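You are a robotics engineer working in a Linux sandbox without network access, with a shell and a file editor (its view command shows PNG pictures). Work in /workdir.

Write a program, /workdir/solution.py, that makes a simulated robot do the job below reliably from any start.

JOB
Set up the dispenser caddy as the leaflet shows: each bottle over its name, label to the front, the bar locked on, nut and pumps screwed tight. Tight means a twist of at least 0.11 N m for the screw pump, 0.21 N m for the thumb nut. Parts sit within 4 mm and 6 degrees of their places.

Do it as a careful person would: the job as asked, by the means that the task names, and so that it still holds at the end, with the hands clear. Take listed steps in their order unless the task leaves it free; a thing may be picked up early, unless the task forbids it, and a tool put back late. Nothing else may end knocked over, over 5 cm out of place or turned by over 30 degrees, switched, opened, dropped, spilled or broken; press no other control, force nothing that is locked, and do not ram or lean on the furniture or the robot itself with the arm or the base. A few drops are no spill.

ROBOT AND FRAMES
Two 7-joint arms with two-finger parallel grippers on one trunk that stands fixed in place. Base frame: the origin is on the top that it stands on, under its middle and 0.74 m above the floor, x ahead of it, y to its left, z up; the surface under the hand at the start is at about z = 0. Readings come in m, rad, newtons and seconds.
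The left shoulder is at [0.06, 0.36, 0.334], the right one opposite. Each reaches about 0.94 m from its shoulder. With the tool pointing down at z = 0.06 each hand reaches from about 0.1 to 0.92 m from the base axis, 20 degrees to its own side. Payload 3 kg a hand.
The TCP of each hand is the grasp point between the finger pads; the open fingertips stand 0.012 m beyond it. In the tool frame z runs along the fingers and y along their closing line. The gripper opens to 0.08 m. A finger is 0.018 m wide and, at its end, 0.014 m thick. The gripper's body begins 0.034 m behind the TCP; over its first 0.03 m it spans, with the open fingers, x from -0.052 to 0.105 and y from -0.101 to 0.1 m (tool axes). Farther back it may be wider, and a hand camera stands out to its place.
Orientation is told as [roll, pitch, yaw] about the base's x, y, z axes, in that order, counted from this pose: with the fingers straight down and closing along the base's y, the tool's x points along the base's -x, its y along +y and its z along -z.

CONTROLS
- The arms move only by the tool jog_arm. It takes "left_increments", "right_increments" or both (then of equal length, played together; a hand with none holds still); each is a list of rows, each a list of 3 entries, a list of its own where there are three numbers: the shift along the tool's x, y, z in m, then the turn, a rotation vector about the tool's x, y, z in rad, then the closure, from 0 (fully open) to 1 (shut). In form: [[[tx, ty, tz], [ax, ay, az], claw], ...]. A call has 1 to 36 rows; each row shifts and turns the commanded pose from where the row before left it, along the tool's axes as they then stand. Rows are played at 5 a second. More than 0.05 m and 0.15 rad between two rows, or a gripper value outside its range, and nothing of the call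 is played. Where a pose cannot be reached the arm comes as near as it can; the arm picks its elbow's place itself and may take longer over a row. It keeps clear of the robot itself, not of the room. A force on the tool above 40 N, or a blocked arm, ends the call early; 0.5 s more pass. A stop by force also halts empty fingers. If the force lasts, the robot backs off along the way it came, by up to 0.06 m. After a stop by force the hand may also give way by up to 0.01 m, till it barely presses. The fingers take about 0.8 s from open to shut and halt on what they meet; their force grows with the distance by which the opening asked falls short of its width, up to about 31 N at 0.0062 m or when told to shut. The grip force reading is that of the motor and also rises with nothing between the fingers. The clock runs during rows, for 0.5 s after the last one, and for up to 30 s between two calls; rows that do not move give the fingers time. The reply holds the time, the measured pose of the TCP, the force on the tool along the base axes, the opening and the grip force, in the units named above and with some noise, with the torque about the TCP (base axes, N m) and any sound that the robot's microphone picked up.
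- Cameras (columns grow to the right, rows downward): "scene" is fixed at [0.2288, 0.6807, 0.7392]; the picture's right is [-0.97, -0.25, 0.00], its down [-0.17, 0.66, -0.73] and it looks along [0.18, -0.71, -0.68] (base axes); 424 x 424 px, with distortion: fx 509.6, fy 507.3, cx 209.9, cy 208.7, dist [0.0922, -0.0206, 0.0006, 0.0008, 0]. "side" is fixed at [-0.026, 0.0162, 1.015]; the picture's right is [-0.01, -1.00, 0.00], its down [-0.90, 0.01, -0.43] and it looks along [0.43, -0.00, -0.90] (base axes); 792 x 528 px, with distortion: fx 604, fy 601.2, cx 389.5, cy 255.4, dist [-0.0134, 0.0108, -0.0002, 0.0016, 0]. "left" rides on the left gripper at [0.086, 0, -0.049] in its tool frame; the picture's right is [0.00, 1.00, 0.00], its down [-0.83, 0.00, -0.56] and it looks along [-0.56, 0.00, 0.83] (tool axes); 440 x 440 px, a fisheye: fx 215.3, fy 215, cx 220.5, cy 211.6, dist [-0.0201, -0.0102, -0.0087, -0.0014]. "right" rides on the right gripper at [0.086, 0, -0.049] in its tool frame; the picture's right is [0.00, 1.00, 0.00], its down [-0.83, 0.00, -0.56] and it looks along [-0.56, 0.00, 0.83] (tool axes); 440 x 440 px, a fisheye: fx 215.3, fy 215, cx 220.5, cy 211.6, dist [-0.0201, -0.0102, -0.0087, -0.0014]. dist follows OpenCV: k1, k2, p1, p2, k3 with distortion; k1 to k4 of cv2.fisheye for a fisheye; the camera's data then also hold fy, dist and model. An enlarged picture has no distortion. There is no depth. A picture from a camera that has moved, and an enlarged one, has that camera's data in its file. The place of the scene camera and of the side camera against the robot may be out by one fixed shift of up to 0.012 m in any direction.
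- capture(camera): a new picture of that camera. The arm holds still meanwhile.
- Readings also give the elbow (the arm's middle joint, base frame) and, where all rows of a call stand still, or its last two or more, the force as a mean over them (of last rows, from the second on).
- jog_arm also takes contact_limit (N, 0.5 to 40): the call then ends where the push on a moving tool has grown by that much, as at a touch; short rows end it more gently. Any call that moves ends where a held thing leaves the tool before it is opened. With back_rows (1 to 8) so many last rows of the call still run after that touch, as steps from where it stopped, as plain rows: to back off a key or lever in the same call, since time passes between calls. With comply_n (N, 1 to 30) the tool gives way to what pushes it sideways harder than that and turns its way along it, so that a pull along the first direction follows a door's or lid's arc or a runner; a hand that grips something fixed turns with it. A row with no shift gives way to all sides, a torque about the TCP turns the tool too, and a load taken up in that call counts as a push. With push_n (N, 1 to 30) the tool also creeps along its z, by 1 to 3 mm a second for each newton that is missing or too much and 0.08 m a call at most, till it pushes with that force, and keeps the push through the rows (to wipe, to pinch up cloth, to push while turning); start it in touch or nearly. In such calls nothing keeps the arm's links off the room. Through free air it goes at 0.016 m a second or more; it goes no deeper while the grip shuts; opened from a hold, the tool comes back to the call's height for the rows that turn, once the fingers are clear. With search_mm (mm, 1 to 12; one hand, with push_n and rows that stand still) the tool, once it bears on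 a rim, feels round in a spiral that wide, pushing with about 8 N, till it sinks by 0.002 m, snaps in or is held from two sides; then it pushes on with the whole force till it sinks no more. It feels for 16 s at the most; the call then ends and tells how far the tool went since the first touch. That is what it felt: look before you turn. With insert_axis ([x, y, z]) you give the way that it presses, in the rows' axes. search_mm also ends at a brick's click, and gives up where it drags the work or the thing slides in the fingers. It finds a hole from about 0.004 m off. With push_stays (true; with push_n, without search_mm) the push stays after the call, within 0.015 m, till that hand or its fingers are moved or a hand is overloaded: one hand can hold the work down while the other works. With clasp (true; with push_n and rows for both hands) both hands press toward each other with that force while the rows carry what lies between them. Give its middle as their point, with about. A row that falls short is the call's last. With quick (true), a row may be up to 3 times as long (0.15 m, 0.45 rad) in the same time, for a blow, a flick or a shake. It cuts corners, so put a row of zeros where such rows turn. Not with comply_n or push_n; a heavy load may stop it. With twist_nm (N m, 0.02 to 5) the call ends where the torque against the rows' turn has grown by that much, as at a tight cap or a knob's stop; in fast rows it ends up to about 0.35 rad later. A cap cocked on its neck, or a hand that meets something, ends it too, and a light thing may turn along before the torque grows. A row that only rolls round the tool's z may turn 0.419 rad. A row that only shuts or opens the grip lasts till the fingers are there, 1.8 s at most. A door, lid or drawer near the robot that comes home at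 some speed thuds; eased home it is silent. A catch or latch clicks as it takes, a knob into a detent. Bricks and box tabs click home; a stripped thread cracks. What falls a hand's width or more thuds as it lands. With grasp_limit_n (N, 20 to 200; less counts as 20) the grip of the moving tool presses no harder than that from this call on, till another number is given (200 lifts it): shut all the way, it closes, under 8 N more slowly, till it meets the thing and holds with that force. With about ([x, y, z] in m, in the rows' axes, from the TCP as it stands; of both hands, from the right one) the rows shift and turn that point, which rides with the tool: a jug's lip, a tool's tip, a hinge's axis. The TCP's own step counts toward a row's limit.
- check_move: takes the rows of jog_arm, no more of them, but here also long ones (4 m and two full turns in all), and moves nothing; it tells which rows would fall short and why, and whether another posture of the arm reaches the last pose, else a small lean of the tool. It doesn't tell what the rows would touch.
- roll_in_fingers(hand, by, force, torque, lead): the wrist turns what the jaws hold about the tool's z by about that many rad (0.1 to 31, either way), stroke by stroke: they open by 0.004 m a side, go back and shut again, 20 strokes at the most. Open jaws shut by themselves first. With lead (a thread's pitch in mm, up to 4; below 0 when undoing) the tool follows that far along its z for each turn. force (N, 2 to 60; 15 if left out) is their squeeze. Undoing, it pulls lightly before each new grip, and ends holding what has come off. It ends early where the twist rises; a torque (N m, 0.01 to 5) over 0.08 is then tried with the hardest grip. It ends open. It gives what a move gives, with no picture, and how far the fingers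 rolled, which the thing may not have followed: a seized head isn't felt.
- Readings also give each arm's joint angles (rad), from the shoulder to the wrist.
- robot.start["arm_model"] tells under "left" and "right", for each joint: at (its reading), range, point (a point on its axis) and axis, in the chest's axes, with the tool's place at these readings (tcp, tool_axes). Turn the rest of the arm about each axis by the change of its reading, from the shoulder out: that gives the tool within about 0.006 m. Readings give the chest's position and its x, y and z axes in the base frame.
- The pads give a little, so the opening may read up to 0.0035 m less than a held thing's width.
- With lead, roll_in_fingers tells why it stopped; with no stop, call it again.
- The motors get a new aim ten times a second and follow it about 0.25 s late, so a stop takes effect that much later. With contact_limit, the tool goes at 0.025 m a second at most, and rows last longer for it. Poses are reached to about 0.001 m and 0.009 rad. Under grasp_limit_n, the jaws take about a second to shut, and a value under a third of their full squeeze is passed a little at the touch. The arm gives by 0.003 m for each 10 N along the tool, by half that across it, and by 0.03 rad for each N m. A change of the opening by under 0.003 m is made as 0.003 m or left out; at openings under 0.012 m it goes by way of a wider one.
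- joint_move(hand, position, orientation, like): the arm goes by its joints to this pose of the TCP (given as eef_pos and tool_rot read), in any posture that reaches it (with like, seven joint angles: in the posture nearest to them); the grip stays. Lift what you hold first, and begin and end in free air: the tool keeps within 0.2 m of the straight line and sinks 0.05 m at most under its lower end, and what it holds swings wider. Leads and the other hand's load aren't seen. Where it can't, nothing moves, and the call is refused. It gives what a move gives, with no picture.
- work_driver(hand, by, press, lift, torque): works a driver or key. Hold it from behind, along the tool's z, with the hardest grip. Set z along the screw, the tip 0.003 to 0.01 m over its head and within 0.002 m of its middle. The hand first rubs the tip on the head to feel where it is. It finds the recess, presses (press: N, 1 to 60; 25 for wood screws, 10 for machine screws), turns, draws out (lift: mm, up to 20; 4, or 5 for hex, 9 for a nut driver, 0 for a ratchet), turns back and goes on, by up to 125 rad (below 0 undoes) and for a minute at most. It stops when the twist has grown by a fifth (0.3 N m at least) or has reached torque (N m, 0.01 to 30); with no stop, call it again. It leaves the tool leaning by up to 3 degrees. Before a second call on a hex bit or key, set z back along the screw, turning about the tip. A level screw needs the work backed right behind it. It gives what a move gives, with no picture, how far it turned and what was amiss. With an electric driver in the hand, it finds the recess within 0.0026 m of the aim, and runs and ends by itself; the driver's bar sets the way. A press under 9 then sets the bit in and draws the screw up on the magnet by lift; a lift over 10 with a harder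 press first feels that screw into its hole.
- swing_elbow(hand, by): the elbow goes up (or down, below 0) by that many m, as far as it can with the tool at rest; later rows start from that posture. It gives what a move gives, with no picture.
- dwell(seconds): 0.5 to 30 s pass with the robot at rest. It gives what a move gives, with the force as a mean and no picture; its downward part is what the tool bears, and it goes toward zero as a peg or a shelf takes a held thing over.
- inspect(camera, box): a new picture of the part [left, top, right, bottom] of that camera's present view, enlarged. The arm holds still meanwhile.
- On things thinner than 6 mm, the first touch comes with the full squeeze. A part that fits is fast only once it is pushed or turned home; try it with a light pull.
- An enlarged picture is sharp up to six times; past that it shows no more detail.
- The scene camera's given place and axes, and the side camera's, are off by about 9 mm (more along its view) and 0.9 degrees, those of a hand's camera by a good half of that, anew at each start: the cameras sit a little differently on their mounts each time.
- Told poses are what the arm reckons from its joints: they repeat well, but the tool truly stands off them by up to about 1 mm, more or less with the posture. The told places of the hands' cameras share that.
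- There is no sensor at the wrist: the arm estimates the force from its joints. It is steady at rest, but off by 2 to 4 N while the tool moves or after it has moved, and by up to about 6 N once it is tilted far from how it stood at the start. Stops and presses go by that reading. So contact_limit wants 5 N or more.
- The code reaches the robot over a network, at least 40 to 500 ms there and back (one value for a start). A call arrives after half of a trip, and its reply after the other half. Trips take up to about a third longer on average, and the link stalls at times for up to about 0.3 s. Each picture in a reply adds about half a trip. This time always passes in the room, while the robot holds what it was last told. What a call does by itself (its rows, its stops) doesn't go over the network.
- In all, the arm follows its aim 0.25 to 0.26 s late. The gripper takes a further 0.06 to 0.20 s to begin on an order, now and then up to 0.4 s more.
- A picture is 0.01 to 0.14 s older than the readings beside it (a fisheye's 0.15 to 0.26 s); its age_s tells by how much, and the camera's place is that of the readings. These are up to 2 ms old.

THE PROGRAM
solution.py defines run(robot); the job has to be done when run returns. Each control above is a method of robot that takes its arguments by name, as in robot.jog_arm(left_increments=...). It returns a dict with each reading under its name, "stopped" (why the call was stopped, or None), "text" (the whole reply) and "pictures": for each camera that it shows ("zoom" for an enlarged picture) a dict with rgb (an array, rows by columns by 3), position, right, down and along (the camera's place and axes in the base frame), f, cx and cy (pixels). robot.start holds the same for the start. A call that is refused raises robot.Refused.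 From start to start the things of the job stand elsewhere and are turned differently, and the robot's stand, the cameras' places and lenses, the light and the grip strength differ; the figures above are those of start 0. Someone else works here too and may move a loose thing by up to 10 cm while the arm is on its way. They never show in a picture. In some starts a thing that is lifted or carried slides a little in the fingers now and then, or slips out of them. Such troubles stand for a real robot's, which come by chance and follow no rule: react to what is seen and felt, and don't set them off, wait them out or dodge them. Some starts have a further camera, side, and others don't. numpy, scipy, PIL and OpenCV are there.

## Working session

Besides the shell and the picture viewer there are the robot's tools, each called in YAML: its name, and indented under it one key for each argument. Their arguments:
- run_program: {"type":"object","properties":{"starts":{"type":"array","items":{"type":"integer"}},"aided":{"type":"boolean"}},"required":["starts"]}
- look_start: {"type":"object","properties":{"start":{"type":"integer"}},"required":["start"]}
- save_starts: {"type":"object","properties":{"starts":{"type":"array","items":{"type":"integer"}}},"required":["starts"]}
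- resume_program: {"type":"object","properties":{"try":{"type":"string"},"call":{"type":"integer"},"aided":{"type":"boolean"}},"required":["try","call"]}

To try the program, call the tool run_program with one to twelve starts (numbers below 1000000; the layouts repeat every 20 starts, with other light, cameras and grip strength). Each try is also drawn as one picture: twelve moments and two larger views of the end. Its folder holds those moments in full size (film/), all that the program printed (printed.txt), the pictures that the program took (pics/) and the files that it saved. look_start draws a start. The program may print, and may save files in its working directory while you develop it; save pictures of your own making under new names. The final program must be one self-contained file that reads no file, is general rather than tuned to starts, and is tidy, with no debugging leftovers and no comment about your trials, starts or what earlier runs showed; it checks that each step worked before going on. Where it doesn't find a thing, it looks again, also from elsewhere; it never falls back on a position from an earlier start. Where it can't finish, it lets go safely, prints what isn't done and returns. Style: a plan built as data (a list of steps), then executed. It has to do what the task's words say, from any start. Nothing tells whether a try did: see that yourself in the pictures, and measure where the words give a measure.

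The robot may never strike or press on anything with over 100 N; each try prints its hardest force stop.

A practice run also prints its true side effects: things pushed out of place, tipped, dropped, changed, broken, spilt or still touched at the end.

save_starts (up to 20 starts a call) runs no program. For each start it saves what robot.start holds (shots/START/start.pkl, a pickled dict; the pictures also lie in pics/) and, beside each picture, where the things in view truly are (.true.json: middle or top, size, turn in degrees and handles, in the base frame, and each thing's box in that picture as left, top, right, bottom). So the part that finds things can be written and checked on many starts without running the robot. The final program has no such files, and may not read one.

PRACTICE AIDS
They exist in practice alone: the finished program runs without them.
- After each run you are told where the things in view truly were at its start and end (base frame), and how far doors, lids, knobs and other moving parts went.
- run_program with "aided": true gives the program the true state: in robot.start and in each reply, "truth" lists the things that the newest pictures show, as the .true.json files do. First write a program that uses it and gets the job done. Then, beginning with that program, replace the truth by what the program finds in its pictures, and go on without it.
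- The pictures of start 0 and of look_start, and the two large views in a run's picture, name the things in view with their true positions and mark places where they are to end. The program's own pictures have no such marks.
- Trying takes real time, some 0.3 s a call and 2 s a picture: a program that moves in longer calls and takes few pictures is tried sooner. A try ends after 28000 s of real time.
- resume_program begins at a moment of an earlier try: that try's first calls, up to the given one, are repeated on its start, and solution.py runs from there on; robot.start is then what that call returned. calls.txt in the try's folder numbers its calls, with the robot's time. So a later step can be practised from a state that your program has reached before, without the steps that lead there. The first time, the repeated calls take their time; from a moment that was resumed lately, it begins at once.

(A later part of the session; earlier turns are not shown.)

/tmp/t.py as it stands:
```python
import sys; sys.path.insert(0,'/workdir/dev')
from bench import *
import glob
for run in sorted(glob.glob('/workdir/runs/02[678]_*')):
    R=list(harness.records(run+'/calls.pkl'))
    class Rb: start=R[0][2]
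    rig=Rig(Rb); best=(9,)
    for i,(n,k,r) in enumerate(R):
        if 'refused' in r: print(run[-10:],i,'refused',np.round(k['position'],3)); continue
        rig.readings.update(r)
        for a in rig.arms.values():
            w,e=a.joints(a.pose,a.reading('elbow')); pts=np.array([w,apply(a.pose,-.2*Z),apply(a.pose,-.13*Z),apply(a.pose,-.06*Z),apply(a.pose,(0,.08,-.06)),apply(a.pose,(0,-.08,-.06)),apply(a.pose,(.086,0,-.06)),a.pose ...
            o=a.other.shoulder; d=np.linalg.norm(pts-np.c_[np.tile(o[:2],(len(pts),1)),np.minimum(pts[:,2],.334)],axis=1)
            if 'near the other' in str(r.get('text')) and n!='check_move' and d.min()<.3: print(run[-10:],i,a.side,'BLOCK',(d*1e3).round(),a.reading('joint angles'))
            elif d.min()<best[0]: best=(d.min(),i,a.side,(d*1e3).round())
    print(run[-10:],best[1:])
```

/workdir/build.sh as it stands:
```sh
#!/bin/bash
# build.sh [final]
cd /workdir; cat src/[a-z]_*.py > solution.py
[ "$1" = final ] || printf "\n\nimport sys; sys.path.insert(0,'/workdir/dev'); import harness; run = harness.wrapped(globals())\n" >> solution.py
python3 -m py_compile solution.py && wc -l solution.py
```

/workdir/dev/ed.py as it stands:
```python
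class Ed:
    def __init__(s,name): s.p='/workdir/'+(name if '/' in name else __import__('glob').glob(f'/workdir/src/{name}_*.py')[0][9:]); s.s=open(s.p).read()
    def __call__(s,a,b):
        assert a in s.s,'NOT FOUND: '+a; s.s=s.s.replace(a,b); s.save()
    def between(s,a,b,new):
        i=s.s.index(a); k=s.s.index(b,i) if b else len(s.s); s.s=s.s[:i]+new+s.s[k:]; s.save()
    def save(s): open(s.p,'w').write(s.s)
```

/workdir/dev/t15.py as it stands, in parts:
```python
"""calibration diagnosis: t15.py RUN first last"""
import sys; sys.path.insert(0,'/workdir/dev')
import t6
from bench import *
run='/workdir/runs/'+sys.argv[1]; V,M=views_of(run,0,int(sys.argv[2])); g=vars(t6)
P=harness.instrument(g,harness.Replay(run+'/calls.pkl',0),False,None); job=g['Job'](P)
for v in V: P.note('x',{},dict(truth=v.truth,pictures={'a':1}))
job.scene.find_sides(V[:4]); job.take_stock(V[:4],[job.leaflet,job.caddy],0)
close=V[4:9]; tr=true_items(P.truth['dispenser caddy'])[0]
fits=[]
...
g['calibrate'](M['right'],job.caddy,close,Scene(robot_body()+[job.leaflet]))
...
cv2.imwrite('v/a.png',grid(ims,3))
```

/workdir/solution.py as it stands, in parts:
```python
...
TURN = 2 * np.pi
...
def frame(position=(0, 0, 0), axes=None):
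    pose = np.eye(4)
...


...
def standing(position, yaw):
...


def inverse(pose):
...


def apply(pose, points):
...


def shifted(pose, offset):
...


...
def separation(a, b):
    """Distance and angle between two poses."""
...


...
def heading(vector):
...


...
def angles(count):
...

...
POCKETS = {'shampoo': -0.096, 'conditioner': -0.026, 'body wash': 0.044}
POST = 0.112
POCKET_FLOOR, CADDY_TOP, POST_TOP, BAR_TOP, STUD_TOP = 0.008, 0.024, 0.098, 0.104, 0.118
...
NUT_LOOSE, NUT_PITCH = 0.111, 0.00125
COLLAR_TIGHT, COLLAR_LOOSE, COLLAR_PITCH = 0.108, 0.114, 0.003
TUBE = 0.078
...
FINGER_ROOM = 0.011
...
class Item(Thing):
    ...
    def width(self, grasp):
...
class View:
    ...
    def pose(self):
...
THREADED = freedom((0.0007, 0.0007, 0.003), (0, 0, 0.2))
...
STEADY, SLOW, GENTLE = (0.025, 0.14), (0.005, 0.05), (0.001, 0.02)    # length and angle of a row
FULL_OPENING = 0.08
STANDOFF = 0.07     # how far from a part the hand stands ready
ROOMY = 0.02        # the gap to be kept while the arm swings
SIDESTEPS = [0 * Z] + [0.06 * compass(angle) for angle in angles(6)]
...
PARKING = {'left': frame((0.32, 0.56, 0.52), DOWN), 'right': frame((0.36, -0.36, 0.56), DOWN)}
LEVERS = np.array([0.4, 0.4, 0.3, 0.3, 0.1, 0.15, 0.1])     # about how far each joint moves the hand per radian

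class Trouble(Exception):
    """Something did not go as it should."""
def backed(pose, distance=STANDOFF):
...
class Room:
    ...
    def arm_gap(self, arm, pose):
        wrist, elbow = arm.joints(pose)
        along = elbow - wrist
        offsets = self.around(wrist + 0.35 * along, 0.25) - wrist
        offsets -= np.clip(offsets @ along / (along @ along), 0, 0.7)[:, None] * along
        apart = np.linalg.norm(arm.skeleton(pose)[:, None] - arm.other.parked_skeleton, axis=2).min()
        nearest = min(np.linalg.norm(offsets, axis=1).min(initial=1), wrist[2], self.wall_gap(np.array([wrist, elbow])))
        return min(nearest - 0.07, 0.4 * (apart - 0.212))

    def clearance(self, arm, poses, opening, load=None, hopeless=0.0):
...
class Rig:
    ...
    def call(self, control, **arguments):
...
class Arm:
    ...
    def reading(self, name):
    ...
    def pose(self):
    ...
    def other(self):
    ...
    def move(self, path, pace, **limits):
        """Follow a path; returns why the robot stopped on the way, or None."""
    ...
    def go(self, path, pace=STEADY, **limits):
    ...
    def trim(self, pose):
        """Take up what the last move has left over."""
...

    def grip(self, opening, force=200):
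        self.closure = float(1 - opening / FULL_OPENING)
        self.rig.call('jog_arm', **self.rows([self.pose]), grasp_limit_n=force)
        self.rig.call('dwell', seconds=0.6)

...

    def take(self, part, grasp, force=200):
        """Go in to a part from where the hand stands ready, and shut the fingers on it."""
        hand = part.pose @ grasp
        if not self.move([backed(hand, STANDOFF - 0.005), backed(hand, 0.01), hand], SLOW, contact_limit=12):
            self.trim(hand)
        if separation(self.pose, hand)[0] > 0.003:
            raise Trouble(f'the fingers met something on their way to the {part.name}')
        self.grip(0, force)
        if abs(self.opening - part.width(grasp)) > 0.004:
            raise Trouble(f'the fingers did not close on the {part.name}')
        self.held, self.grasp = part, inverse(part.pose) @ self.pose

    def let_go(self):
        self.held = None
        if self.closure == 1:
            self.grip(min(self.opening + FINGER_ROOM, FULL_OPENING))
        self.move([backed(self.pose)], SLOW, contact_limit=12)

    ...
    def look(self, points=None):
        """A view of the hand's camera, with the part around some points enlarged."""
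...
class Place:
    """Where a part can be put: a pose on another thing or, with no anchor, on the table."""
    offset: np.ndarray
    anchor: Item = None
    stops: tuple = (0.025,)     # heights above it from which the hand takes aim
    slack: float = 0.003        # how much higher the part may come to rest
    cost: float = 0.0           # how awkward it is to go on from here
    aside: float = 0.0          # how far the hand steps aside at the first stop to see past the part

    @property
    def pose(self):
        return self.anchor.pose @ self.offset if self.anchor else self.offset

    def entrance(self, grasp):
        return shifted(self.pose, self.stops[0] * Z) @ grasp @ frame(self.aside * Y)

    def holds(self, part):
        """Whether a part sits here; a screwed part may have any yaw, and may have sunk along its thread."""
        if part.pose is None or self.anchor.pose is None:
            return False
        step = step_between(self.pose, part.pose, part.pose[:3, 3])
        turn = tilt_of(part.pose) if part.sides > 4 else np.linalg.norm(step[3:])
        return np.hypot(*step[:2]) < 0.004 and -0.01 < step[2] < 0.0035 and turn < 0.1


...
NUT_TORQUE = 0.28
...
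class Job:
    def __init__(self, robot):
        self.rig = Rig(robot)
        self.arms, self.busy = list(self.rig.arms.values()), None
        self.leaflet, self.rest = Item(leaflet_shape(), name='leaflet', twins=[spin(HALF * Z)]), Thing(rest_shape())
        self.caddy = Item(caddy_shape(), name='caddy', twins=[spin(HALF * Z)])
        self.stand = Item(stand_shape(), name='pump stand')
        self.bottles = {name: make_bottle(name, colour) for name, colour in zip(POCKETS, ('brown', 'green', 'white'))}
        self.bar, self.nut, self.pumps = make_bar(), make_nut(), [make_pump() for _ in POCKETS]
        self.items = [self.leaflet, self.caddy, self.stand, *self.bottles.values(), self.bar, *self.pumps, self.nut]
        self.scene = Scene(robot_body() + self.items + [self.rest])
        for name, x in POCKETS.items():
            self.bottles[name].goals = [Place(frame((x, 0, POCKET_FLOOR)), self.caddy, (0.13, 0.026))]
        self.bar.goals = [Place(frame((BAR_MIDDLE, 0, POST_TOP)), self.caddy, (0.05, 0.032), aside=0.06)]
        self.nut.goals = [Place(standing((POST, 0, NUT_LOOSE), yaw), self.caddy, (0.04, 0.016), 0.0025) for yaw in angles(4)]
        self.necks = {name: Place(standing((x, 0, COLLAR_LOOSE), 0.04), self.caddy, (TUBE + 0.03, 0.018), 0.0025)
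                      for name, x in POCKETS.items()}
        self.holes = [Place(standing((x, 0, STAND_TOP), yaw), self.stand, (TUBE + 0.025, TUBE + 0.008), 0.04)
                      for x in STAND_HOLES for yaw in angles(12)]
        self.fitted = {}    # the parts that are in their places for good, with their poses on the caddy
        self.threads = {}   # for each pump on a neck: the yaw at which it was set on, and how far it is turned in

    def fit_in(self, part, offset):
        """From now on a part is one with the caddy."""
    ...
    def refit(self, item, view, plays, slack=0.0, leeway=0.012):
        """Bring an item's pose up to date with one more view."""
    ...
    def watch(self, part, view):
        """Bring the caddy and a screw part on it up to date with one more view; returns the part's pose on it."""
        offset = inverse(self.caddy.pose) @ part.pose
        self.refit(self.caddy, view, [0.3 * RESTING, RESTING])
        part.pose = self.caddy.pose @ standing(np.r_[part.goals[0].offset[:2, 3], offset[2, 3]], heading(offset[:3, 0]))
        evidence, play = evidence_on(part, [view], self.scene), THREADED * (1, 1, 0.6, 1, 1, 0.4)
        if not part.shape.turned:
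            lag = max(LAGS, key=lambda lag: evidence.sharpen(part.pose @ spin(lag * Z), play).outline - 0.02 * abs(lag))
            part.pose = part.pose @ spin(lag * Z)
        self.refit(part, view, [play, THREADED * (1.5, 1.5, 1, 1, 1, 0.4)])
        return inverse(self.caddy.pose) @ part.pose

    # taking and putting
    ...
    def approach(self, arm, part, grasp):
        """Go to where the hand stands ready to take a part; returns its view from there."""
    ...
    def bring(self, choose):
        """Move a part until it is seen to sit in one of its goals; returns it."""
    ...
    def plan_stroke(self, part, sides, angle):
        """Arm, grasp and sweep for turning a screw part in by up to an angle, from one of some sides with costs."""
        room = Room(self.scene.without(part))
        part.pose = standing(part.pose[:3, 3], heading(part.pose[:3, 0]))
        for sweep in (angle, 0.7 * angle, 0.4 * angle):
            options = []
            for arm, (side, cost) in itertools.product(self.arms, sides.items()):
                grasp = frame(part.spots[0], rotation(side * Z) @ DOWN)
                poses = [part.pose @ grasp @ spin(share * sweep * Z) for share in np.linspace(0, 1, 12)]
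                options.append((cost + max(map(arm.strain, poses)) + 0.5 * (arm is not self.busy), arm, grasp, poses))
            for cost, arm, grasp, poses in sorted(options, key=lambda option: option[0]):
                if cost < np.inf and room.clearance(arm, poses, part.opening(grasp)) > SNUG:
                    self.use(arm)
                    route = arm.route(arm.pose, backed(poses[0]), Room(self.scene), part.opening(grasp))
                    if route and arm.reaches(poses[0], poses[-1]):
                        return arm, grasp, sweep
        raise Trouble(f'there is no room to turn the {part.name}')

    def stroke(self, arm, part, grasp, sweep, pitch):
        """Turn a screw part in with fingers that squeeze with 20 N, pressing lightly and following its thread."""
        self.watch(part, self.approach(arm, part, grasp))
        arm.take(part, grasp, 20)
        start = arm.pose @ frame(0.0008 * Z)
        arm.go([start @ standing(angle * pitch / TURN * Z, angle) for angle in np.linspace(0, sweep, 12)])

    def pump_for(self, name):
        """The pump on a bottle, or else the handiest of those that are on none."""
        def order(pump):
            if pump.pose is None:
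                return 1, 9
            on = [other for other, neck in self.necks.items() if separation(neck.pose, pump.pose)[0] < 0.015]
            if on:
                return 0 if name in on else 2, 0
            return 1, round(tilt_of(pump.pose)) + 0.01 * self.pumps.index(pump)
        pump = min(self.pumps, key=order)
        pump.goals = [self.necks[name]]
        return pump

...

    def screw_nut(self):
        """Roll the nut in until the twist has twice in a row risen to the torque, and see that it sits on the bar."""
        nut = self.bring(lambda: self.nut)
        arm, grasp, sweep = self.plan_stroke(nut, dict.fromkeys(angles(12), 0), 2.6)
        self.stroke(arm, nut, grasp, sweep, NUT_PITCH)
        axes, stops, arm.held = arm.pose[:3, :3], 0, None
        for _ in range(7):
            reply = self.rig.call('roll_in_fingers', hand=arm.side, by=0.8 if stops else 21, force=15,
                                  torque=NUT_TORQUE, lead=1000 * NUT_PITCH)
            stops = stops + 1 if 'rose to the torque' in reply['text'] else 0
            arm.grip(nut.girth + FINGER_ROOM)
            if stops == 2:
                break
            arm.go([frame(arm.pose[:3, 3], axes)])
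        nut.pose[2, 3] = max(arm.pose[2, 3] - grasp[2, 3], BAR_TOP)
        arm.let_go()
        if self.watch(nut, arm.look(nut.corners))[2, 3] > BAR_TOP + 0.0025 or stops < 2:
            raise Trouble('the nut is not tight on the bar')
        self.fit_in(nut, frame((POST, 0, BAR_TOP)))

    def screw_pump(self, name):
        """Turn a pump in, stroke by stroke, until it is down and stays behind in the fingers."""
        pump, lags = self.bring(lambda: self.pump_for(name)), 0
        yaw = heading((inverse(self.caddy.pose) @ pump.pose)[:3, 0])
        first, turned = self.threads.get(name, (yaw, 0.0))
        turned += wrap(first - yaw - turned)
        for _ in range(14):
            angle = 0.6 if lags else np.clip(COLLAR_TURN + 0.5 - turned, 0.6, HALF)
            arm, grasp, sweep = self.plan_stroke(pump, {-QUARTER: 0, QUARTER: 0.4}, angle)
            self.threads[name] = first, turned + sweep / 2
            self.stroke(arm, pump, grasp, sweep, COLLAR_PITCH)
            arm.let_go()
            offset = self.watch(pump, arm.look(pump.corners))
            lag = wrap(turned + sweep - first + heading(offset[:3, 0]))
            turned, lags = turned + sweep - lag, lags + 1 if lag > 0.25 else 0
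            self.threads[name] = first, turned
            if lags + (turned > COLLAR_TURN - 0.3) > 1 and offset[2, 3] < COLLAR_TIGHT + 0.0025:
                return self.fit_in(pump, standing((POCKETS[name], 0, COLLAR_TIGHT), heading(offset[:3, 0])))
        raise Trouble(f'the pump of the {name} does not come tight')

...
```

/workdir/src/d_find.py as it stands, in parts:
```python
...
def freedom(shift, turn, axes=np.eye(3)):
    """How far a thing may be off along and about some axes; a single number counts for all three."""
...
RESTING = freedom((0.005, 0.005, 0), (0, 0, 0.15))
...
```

```bash
cd /workdir/dev && cat > /tmp/e1.py <<'E'
from ed import Ed
e=Ed('d')
e("for play in (RESTING, freedom(0.003, 0.02), freedom(0.002, 0.02)):","for play in [RESTING] + [freedom(0.004, 0.02)] * 3 + [freedom(0.002, 0.015)] * 2:")
E
PYTHONPATH=. python3 /tmp/e1.py; OMP_NUM_THREADS=1 python3 t15.py 028_start9 56 | cut -c1-170 | tail -16; OMP_NUM_THREADS=1 python3 t15.py 028_start13 52 | cut -c1-170 | tail -16; sed -i 's/02\[678\]/02[78]/' /tmp/t.py;  OMP_NUM_THREADS=1 python3 /tmp/t.py
```

```text
  view 27 s0.40 m0.68 o0.90 [ 0.21 -0.65 -0.43 -0.85 -1.05  7.66]
  view 34 s0.53 m0.65 o0.87 [-0.44 -0.53  0.53 -0.16  1.45  4.95]
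  view 41 s0.68 m0.77 o0.88 [-0.1   0.2   0.59  2.36 -4.16  6.99]
  view 48 s0.70 m0.80 o0.88 [-0.61 -0.24 -0.14 -2.94 -0.39  6.71]
  view 55 s0.50 m0.62 o0.82 [-0.03 -0.01  0.35 -2.29  5.64  8.8 ]
  view 27 s0.40 m0.68 o0.90 [ 0.26 -0.61 -0.49 -0.77 -1.77  7.56]
  view 34 s0.53 m0.65 o0.87 [-0.45 -0.46  0.43  0.28  1.54  5.23]
  view 41 s0.68 m0.77 o0.88 [-0.19  0.1   0.4   1.4  -3.21  7.02]
  view 48 s0.70 m0.80 o0.88 [-0.58 -0.21 -0.25 -2.33 -0.89  6.63]
  view 55 s0.49 m0.62 o0.82 [-0.19 -0.1   0.22 -1.37  4.97  8.02]
  view 27 s0.40 m0.68 o0.90 [ 0.25 -0.63 -0.51 -0.74 -1.76  7.63]
  view 34 s0.53 m0.65 o0.87 [-0.47 -0.45  0.38  0.37  1.54  5.08]
  view 41 s0.68 m0.77 o0.88 [-0.18  0.12  0.4   1.34 -3.1   7.09]
  view 48 s0.70 m0.80 o0.88 [-0.59 -0.27 -0.31 -2.03 -0.9   6.7 ]
  view 55 s0.50 m0.62 o0.82 [-0.14 -0.06  0.16 -1.44  5.39  8.13]
[   0     0   17] calibrate 0.83 [ 0.8 -7.6  5.4] [4.9 7.4 3.5] [369.7 -22.3   0. ] y-118 t0.0 err[-0.3 -0.3  0. ] dy0 T0
  view 23 s0.59 m0.73 o0.83 [-1.32 -0.22 -0.08 -3.   -0.97 15.38]
  view 30 s0.51 m0.69 o0.81 [-0.78  0.04 -0.1  -2.47  8.45 21.04]
  view 37 s0.40 m0.68 o0.88 [-0.85 -0.71  0.62 -0.74 -1.24 17.76]
  view 44 s0.66 m0.76 o0.86 [-0.65  0.22  0.24 -1.84 -4.38 18.11]
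  view 51 s0.65 m0.77 o0.72 [-1.21 -0.43  0.15 -4.46 -2.03 17.56]
  view 23 s0.58 m0.73 o0.83 [-1.31 -0.1  -0.04 -2.87 -1.27 15.27]
  view 30 s0.51 m0.69 o0.81 [-0.99 -0.1  -0.23 -2.56  7.68 20.49]
  view 37 s0.40 m0.68 o0.88 [-0.72 -0.72  0.5  -0.55 -1.49 17.8 ]
  view 44 s0.66 m0.76 o0.86 [-0.62  0.16  0.22 -0.94 -4.43 17.81]
  view 51 s0.65 m0.77 o0.72 [-1.13 -0.37 -0.02 -4.11 -1.82 17.47]
  view 23 s0.59 m0.73 o0.83 [-1.27 -0.11 -0.19 -2.68 -0.64 15.19]
  view 30 s0.51 m0.69 o0.81 [-1.   -0.07 -0.3  -2.72  7.72 20.43]
  view 37 s0.40 m0.68 o0.88 [-0.73 -0.75  0.45 -0.3  -1.7  17.74]
  view 44 s0.66 m0.76 o0.86 [-0.65  0.12  0.02 -2.01 -3.35 17.48]
  view 51 s0.65 m0.77 o0.72 [-1.11 -0.43 -0.19 -3.6  -2.17 17.36]
[   0     0   16] calibrate 0.68 [-0.2 -1.   7. ] [1.2 9.2 0.5] [399.1   3.7   0. ] y-119 t0.0 err[-0.9 -0.3 -0. ] dy1 T0
27_start13 149 refused [0.23 0.26 0.15]
27_start13 (254, 'right', array([286., 281., 248., 214., 248., 207., 286., 185.]))
27_start18 (200, 'right', array([294., 270., 254., 239., 203., 293., 310., 226.]))
027_start3 85 refused [0.3  0.38 0.15]
027_start3 249 refused [0.3  0.38 0.15]
027_start3 289 refused [0.3  0.37 0.15]
027_start3 329 refused [0.3  0.38 0.15]
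027_start3 369 refused [0.3  0.38 0.15]
027_start3 411 refused [0.3  0.38 0.15]
027_start3 451 refused [0.3  0.37 0.15]
027_start3 491 refused [0.3  0.38 0.15]
027_start3 531 refused [0.3  0.38 0.15]
027_start3 (31, 'right', array([430., 421., 411., 404., 392., 432., 322., 399.]))
027_start5 (280, 'left', array([401., 329., 332., 340., 281., 407., 297., 348.]))
027_start9 (213, 'right', array([337., 288., 280., 273., 201., 349., 313., 268.]))
28_start10 (176, 'right', array([272., 290., 255., 219., 230., 237., 145., 189.]))
28_start13 (234, 'right', array([284., 282., 248., 214., 246., 209., 286., 185.]))
28_start18 (178, 'right', array([297., 270., 255., 240., 205., 293., 312., 228.]))
028_start2 (181, 'right', array([280., 250., 215., 180., 195., 198., 254., 149.]))
028_start3 115 refused [0.3  0.38 0.15]
028_start3 (187, 'right', array([261., 236., 218., 200., 208., 223., 118., 185.]))
028_start9 422 left BLOCK [294. 255. 224. 194. 245. 166. 260. 169.] [ 1.29  0.65  0.25  1.94  2.05 -0.1  -2.21]
028_start9 423 left BLOCK [325. 255. 224. 194. 246. 166. 260. 169.] [ 1.08  0.62  0.41  1.82  2.61 -0.26 -2.88]
028_start9 425 refused [ 0.22 -0.23  0.13]
028_start9 427 refused [ 0.41 -0.09  0.2 ]
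028_start9 (417, 'left', array([267., 255., 224., 193., 245., 166., 260., 169.]))
```

```bash
cd /workdir/dev && cat > /tmp/e1.py <<'E'
from ed import Ed
e=Ed('e')
e("""        return min(nearest - 0.07, 0.4 * (apart - 0.212))
""","""        flanks = apply(pose, FLANKS) - arm.other.shoulder
        return min(nearest - 0.07, 0.4 * (apart - 0.212), np.linalg.norm(np.minimum(flanks, (9, 9, 9)) * (1, 1, 0), axis=1).min() - 0.185)
""".replace("np.linalg.norm(np.minimum(flanks, (9, 9, 9)) * (1, 1, 0), axis=1).min()","np.hypot(*flanks.T[:2]).min()"))
e("LEVERS = ","FLANKS = np.array([(0, -0.08, -0.06), (0, 0.08, -0.06)])    # points of a hand that keep away from the other arm's foot\nLEVERS = ")
e.between("    def take(self","    def let_go",'''    def take(self, part, grasp, force=HARDEST):
        """Go in to a part from where the hand stands ready, and shut the fingers on it."""
        hand = part.pose @ grasp
        if not self.move([backed(hand, STANDOFF - 0.005), backed(hand, 0.01), hand], SLOW, contact_limit=12):
            self.trim(hand)
        if separation(self.pose, hand)[0] > 0.003:
            raise Trouble(f'the fingers met something on their way to the {part.name}')
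        self.shut_on(part, grasp, force)

    def shut_on(self, part, grasp, force):
        self.grip(0, force)
        if abs(self.opening - part.width(grasp)) > 0.004:
            raise Trouble(f'the fingers did not close on the {part.name}')
        self.held, self.grasp = part, inverse(part.pose) @ self.pose

    def turn(self, sweep, pitch, pace=STEADY, **limits):
        """Turn what the fingers hold, pressing lightly and following its thread; returns why the robot stopped, or None."""
        start = self.pose @ frame(0.0008 * Z)
        return self.move([start @ standing(angle * pitch / TURN * Z, angle) for angle in np.linspace(0, sweep, 3)], pace, **limits)

    def loosen(self):
        self.held = None
        if self.closure == 1:
            self.grip(min(self.opening + FINGER_ROOM, FULL_OPENING))

''')
e("""        self.held = None
        if self.closure == 1:
            self.grip(min(self.opening + FINGER_ROOM, FULL_OPENING))
        self.move([backed(self.pose)]""","""        self.loosen()
        self.move([backed(self.pose)]""")
e("def grip(self, opening, force=200)","def grip(self, opening, force=HARDEST)")
e("FULL_OPENING = 0.08\n","FULL_OPENING = 0.08\nLIGHTEST, HARDEST = 20, 200     # limits of the grip\n")
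e=Ed('f')
e("""    aside: float = 0.0          # how far the hand steps aside at the first stop to see past the part
""","""    aside: float = 0.0          # how far the hand steps aside at the first stop to see past the part
    thread: float = 0.0         # how far the part is screwed down from here
""")
e("-0.01 < step[2] < 0.0035","-0.0035 - self.thread < step[2] < 0.0035")
e=Ed('g')
e("""        self.nut.goals = [Place(standing((POST, 0, NUT_LOOSE), yaw), self.caddy, (0.04, 0.016), 0.0025) for yaw in angles(4)]
        self.necks = {name: Place(standing((x, 0, COLLAR_LOOSE), 0.04), self.caddy, (TUBE + 0.03, 0.018), 0.0025)
                      for name, x in POCKETS.items()}
""","""        self.nut.goals = [Place(standing((POST, 0, NUT_LOOSE), yaw), self.caddy, (0.04, 0.016), 0.0025,
                                thread=NUT_LOOSE - BAR_TOP) for yaw in angles(4)]
        self.necks = {name: Place(standing((x, 0, COLLAR_LOOSE), 0.04), self.caddy, (TUBE + 0.03, 0.018), 0.0025,
                                  thread=COLLAR_LOOSE - COLLAR_TIGHT) for name, x in POCKETS.items()}
""")
e("""        self.refit(part, view, [play, THREADED * (1.5, 1.5, 1, 1, 1, 0.4)])
""","""        self.refit(part, view, [play, THREADED * (1.5, 1.5, 1, 1, 1, 0.4)])
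        part.pose = part.goals[0].threaded(part.pose)
""")
e("        part.pose = standing(part.pose[:3, 3], heading(part.pose[:3, 0]))\n","        part.pose = part.goals[0].threaded(part.pose)\n")
e.between("    def stroke(self","    def pump_for","")
e.between("    def screw_nut","    def screw_pump",'''    def screw_nut(self):
        """Turn the nut down until light fingers slip on it; then the hardest grip has to meet the torque twice in a row."""
        nut, stops = self.bring(lambda: self.nut), []
        arm, grasp, sweep = self.plan_stroke(nut, dict.fromkeys(angles(12), 0), 3.0)
        self.watch(nut, self.approach(arm, nut, grasp))
        seat = nut.pose

        def regrip(height, force):
            arm.loosen()
            nut.pose = shifted(seat, (max(height, BAR_TOP) - seat[2, 3]) * Z)
            arm.go([nut.pose @ grasp])
            arm.trim(nut.pose @ grasp)
            arm.shut_on(nut, grasp, force)

        arm.take(nut, grasp, LIGHTEST)
        for height in np.arange(seat[2, 3], BAR_TOP - 0.002, -sweep * NUT_PITCH / TURN):
            if height < seat[2, 3]:
                regrip(height, LIGHTEST)
            if arm.turn(sweep, NUT_PITCH):
                raise Trouble('the arm was stopped at the nut')
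        EXPERIMENT(self, arm, nut, regrip)
        while len(stops) < 5 and stops[-2:] != [True, True]:
            regrip(BAR_TOP, HARDEST)
            stops.append('torque' in (arm.turn(0.25, 0, GENTLE, twist_nm=NUT_TORQUE) or ''))
        arm.let_go()
        if self.watch(nut, arm.look(nut.corners))[2, 3] > BAR_TOP + 0.0025 or not all(stops[-2:]):
            raise Trouble('the nut is not tight on the bar')
        self.fit_in(nut, frame((POST, 0, BAR_TOP)))

''')
e("""            self.stroke(arm, pump, grasp, sweep, COLLAR_PITCH)
""","""            self.watch(pump, self.approach(arm, pump, grasp))
            arm.take(pump, grasp, LIGHTEST)
            if arm.turn(sweep, COLLAR_PITCH):
                raise Trouble('the arm was stopped at the pump')
""")
e=Ed('f')
e("    def holds(self, part):",'''    def threaded(self, pose):
        """A screw part's pose, set upright and no lower than its thread goes."""
        return standing(np.r_[pose[:2, 3], max(pose[2, 3], self.pose[2, 3] - self.thread)], heading(pose[:3, 0]))

    def holds(self, part):''')
E
PYTHONPATH=. python3 /tmp/e1.py; cat > /tmp/exp.py <<'E'

def EXPERIMENT(job, arm, nut, regrip):
    def tr(tag):
        job.rig.call('capture', camera=arm.side); T=P.truth
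        out(tag, 'nut', T['thumb nut'][0]['yaw'], T['thumb nut'][0]['centre'], 'caddy', T['dispenser caddy'][0]['yaw'], T['dispenser caddy'][0]['centre'], 'rel', (T['thumb nut'][0]['yaw']-T['dispenser caddy'][0]['yaw'])%360)
    arm.loosen(); tr('after light')
    for force, limit in ((20,.15),(20,.2),(20,.25),(20,.3),(200,.2),(200,.2),(200,.25),(200,.25),(200,.3),(200,.3),(200,.35),(200,.35),(200,.4),(200,.5),(200,.7)):
        regrip(BAR_TOP, force); p=arm.pose; s=arm.turn(0.3, 0, GENTLE, twist_nm=limit); a=separation(p, arm.pose)[1]; f=arm.reading('finger_force'); arm.loosen()
        tr(f'F{force} {f} lim{limit} turned {a:.3f} stop {bool(s)}')
E
cd .. && ./build.sh && cat /tmp/exp.py >> solution.py; ls runs/028_start10/ runs/028_start18 | grep state | tr '\n' ' '; grep -h "refit nut.*err" runs/028_start10/log.txt | sed -n 4,5p | cut -c1-170; grep -n "locate nut" runs/028_start10/log.txt runs/028_start18/log.txt | cut -c1-190
```

```text
2018 solution.py
state_103.pkl state_1083.pkl state_149.pkl state_161.pkl state_215.pkl state_226.pkl state_273.pkl state_283.pkl state_329.pkl state_376.pkl state_387.pkl state_435.pkl state_514.pkl state_543.pkl state_557.pkl state_598.pkl state_700.pkl state_712.pkl state_756.pkl state_859.pkl state_877.pkl state_924.pkl state_976.pkl state_1061.pkl state_108.pkl state_154.pkl state_165.pkl state_245.pkl state_256.pkl state_302.pkl state_312.pkl state_356.pkl state_366.pkl state_463.pkl state_535.pkl state_562.pkl state_587.pkl state_599.pkl state_642.pkl state_745.pkl state_758.pkl state_799.pkl state_903.pkl state_916.pkl state_959.pkl [ 447   798  748]  refit nut s0.4 m0.93 o0.63 d [-0.1  0.2  0.8] [0. 0. 0.] [303.7 227.6 111.5] y116 t0.0 err[-0.3  0.6 -0. ] dy-117 T0
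[ 483  1098 1051]  refit nut s0.2 m0.93 o0.53 d [-0.1  0.2  0. ] [0. 0. 0.] [302.9 226.9 104. ] y-33 t0.0 err[-1.1 -0.1 -0.5] dy107 T0
runs/028_start10/log.txt:15:[  91   164  238]  locate nut v4 s0.6 m0.71 o0.84 sc11 [210.7 -15.2   0. ] y-169 t0.0 err[-2.3 -0.2 -0.5] dy-99 T0
runs/028_start10/log.txt:73:[ 387   697  670]  locate nut v2 s0.8 m0.84 o0.64 sc13 [212.4 -15.2   0. ] y178 t0.0 err[-0.6 -0.2 -0.5] dy-112 T0
runs/028_start10/log.txt:82:[ 435   779  738]  locate nut v2 s0.6 m0.92 o0.67 sc11 [303.3 227.2 110.7] y146 t0.0 err[-0.7  0.2 -0.8] dy-87 T0
runs/028_start10/log.txt:96:[ 514  1152 1086]  locate nut v2 s0.5 m0.92 o0.67 sc7 [303.3 226.7 103.2] y127 t0.0 err[-0.7 -0.3 -1.3] dy-93 T0
runs/028_start18/log.txt:15:[  95   146  209]  locate nut v4 s0.7 m0.74 o0.79 sc11 [ 294.7 -211.     0. ] y116 t0.0 err[-3.3  1.  -0.5] dy-118 T0
runs/028_start18/log.txt:78:[ 366   585  602]  locate nut v2 s0.8 m0.79 o0.63 sc12 [ 299.1 -210.5    0. ] y101 t0.0 err[ 1.1  1.5 -0.5] dy-133 T0
runs/028_start18/log.txt:105:[ 463   722  745]  locate nut v2 s0.4 m0.90 o0.64 sc7 [388.8 -91.4 110.6] y-104 t0.0 err[-1.2  0.6 -0.9] dy-119 T0
runs/028_start18/log.txt:118:[ 535   998 1008]  locate nut v2 s0.3 m0.92 o0.63 sc4 [ 371.2 -101.   102.7] y-110 t0.0 err[-0.8  1.  -1.8] dy-114 T0
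runs/028_start18/log.txt:120:[ 562  1041 1038]  locate nut v2 s0.3 m0.88 o0.65 sc5 [ 371.1 -101.2  103. ] y-106 t0.0 err[-0.9  0.8 -1.5] dy-110 T0
```

```bash
cd /workdir && wc -l src/* && cat build.sh && cat /tmp/exp.py
```

```text
  277 src/a_geom.py
  168 src/b_models.py
  305 src/c_vision.py
  217 src/d_find.py
  351 src/e_arm.py
  139 src/f_plan.py
  558 src/g_job.py
 2015 total
#!/bin/bash
# build.sh [final]
cd /workdir; cat src/[a-z]_*.py > solution.py
[ "$1" = final ] || printf "\n\nimport sys; sys.path.insert(0,'/workdir/dev'); import harness; run = harness.wrapped(globals())\n" >> solution.py
python3 -m py_compile solution.py && wc -l solution.py

def EXPERIMENT(job, arm, nut, regrip):
    def tr(tag):
        job.rig.call('capture', camera=arm.side); T=P.truth
        out(tag, 'nut', T['thumb nut'][0]['yaw'], T['thumb nut'][0]['centre'], 'caddy', T['dispenser caddy'][0]['yaw'], T['dispenser caddy'][0]['centre'], 'rel', (T['thumb nut'][0]['yaw']-T['dispenser caddy'][0]['yaw'])%360)
    arm.loosen(); tr('after light')
    for force, limit in ((20,.15),(20,.2),(20,.25),(20,.3),(200,.2),(200,.2),(200,.25),(200,.25),(200,.3),(200,.3),(200,.35),(200,.35),(200,.4),(200,.5),(200,.7)):
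        regrip(BAR_TOP, force); p=arm.pose; s=arm.turn(0.3, 0, GENTLE, twist_nm=limit); a=separation(p, arm.pose)[1]; f=arm.reading('finger_force'); arm.loosen()
        tr(f'F{force} {f} lim{limit} turned {a:.3f} stop {bool(s)}')
```

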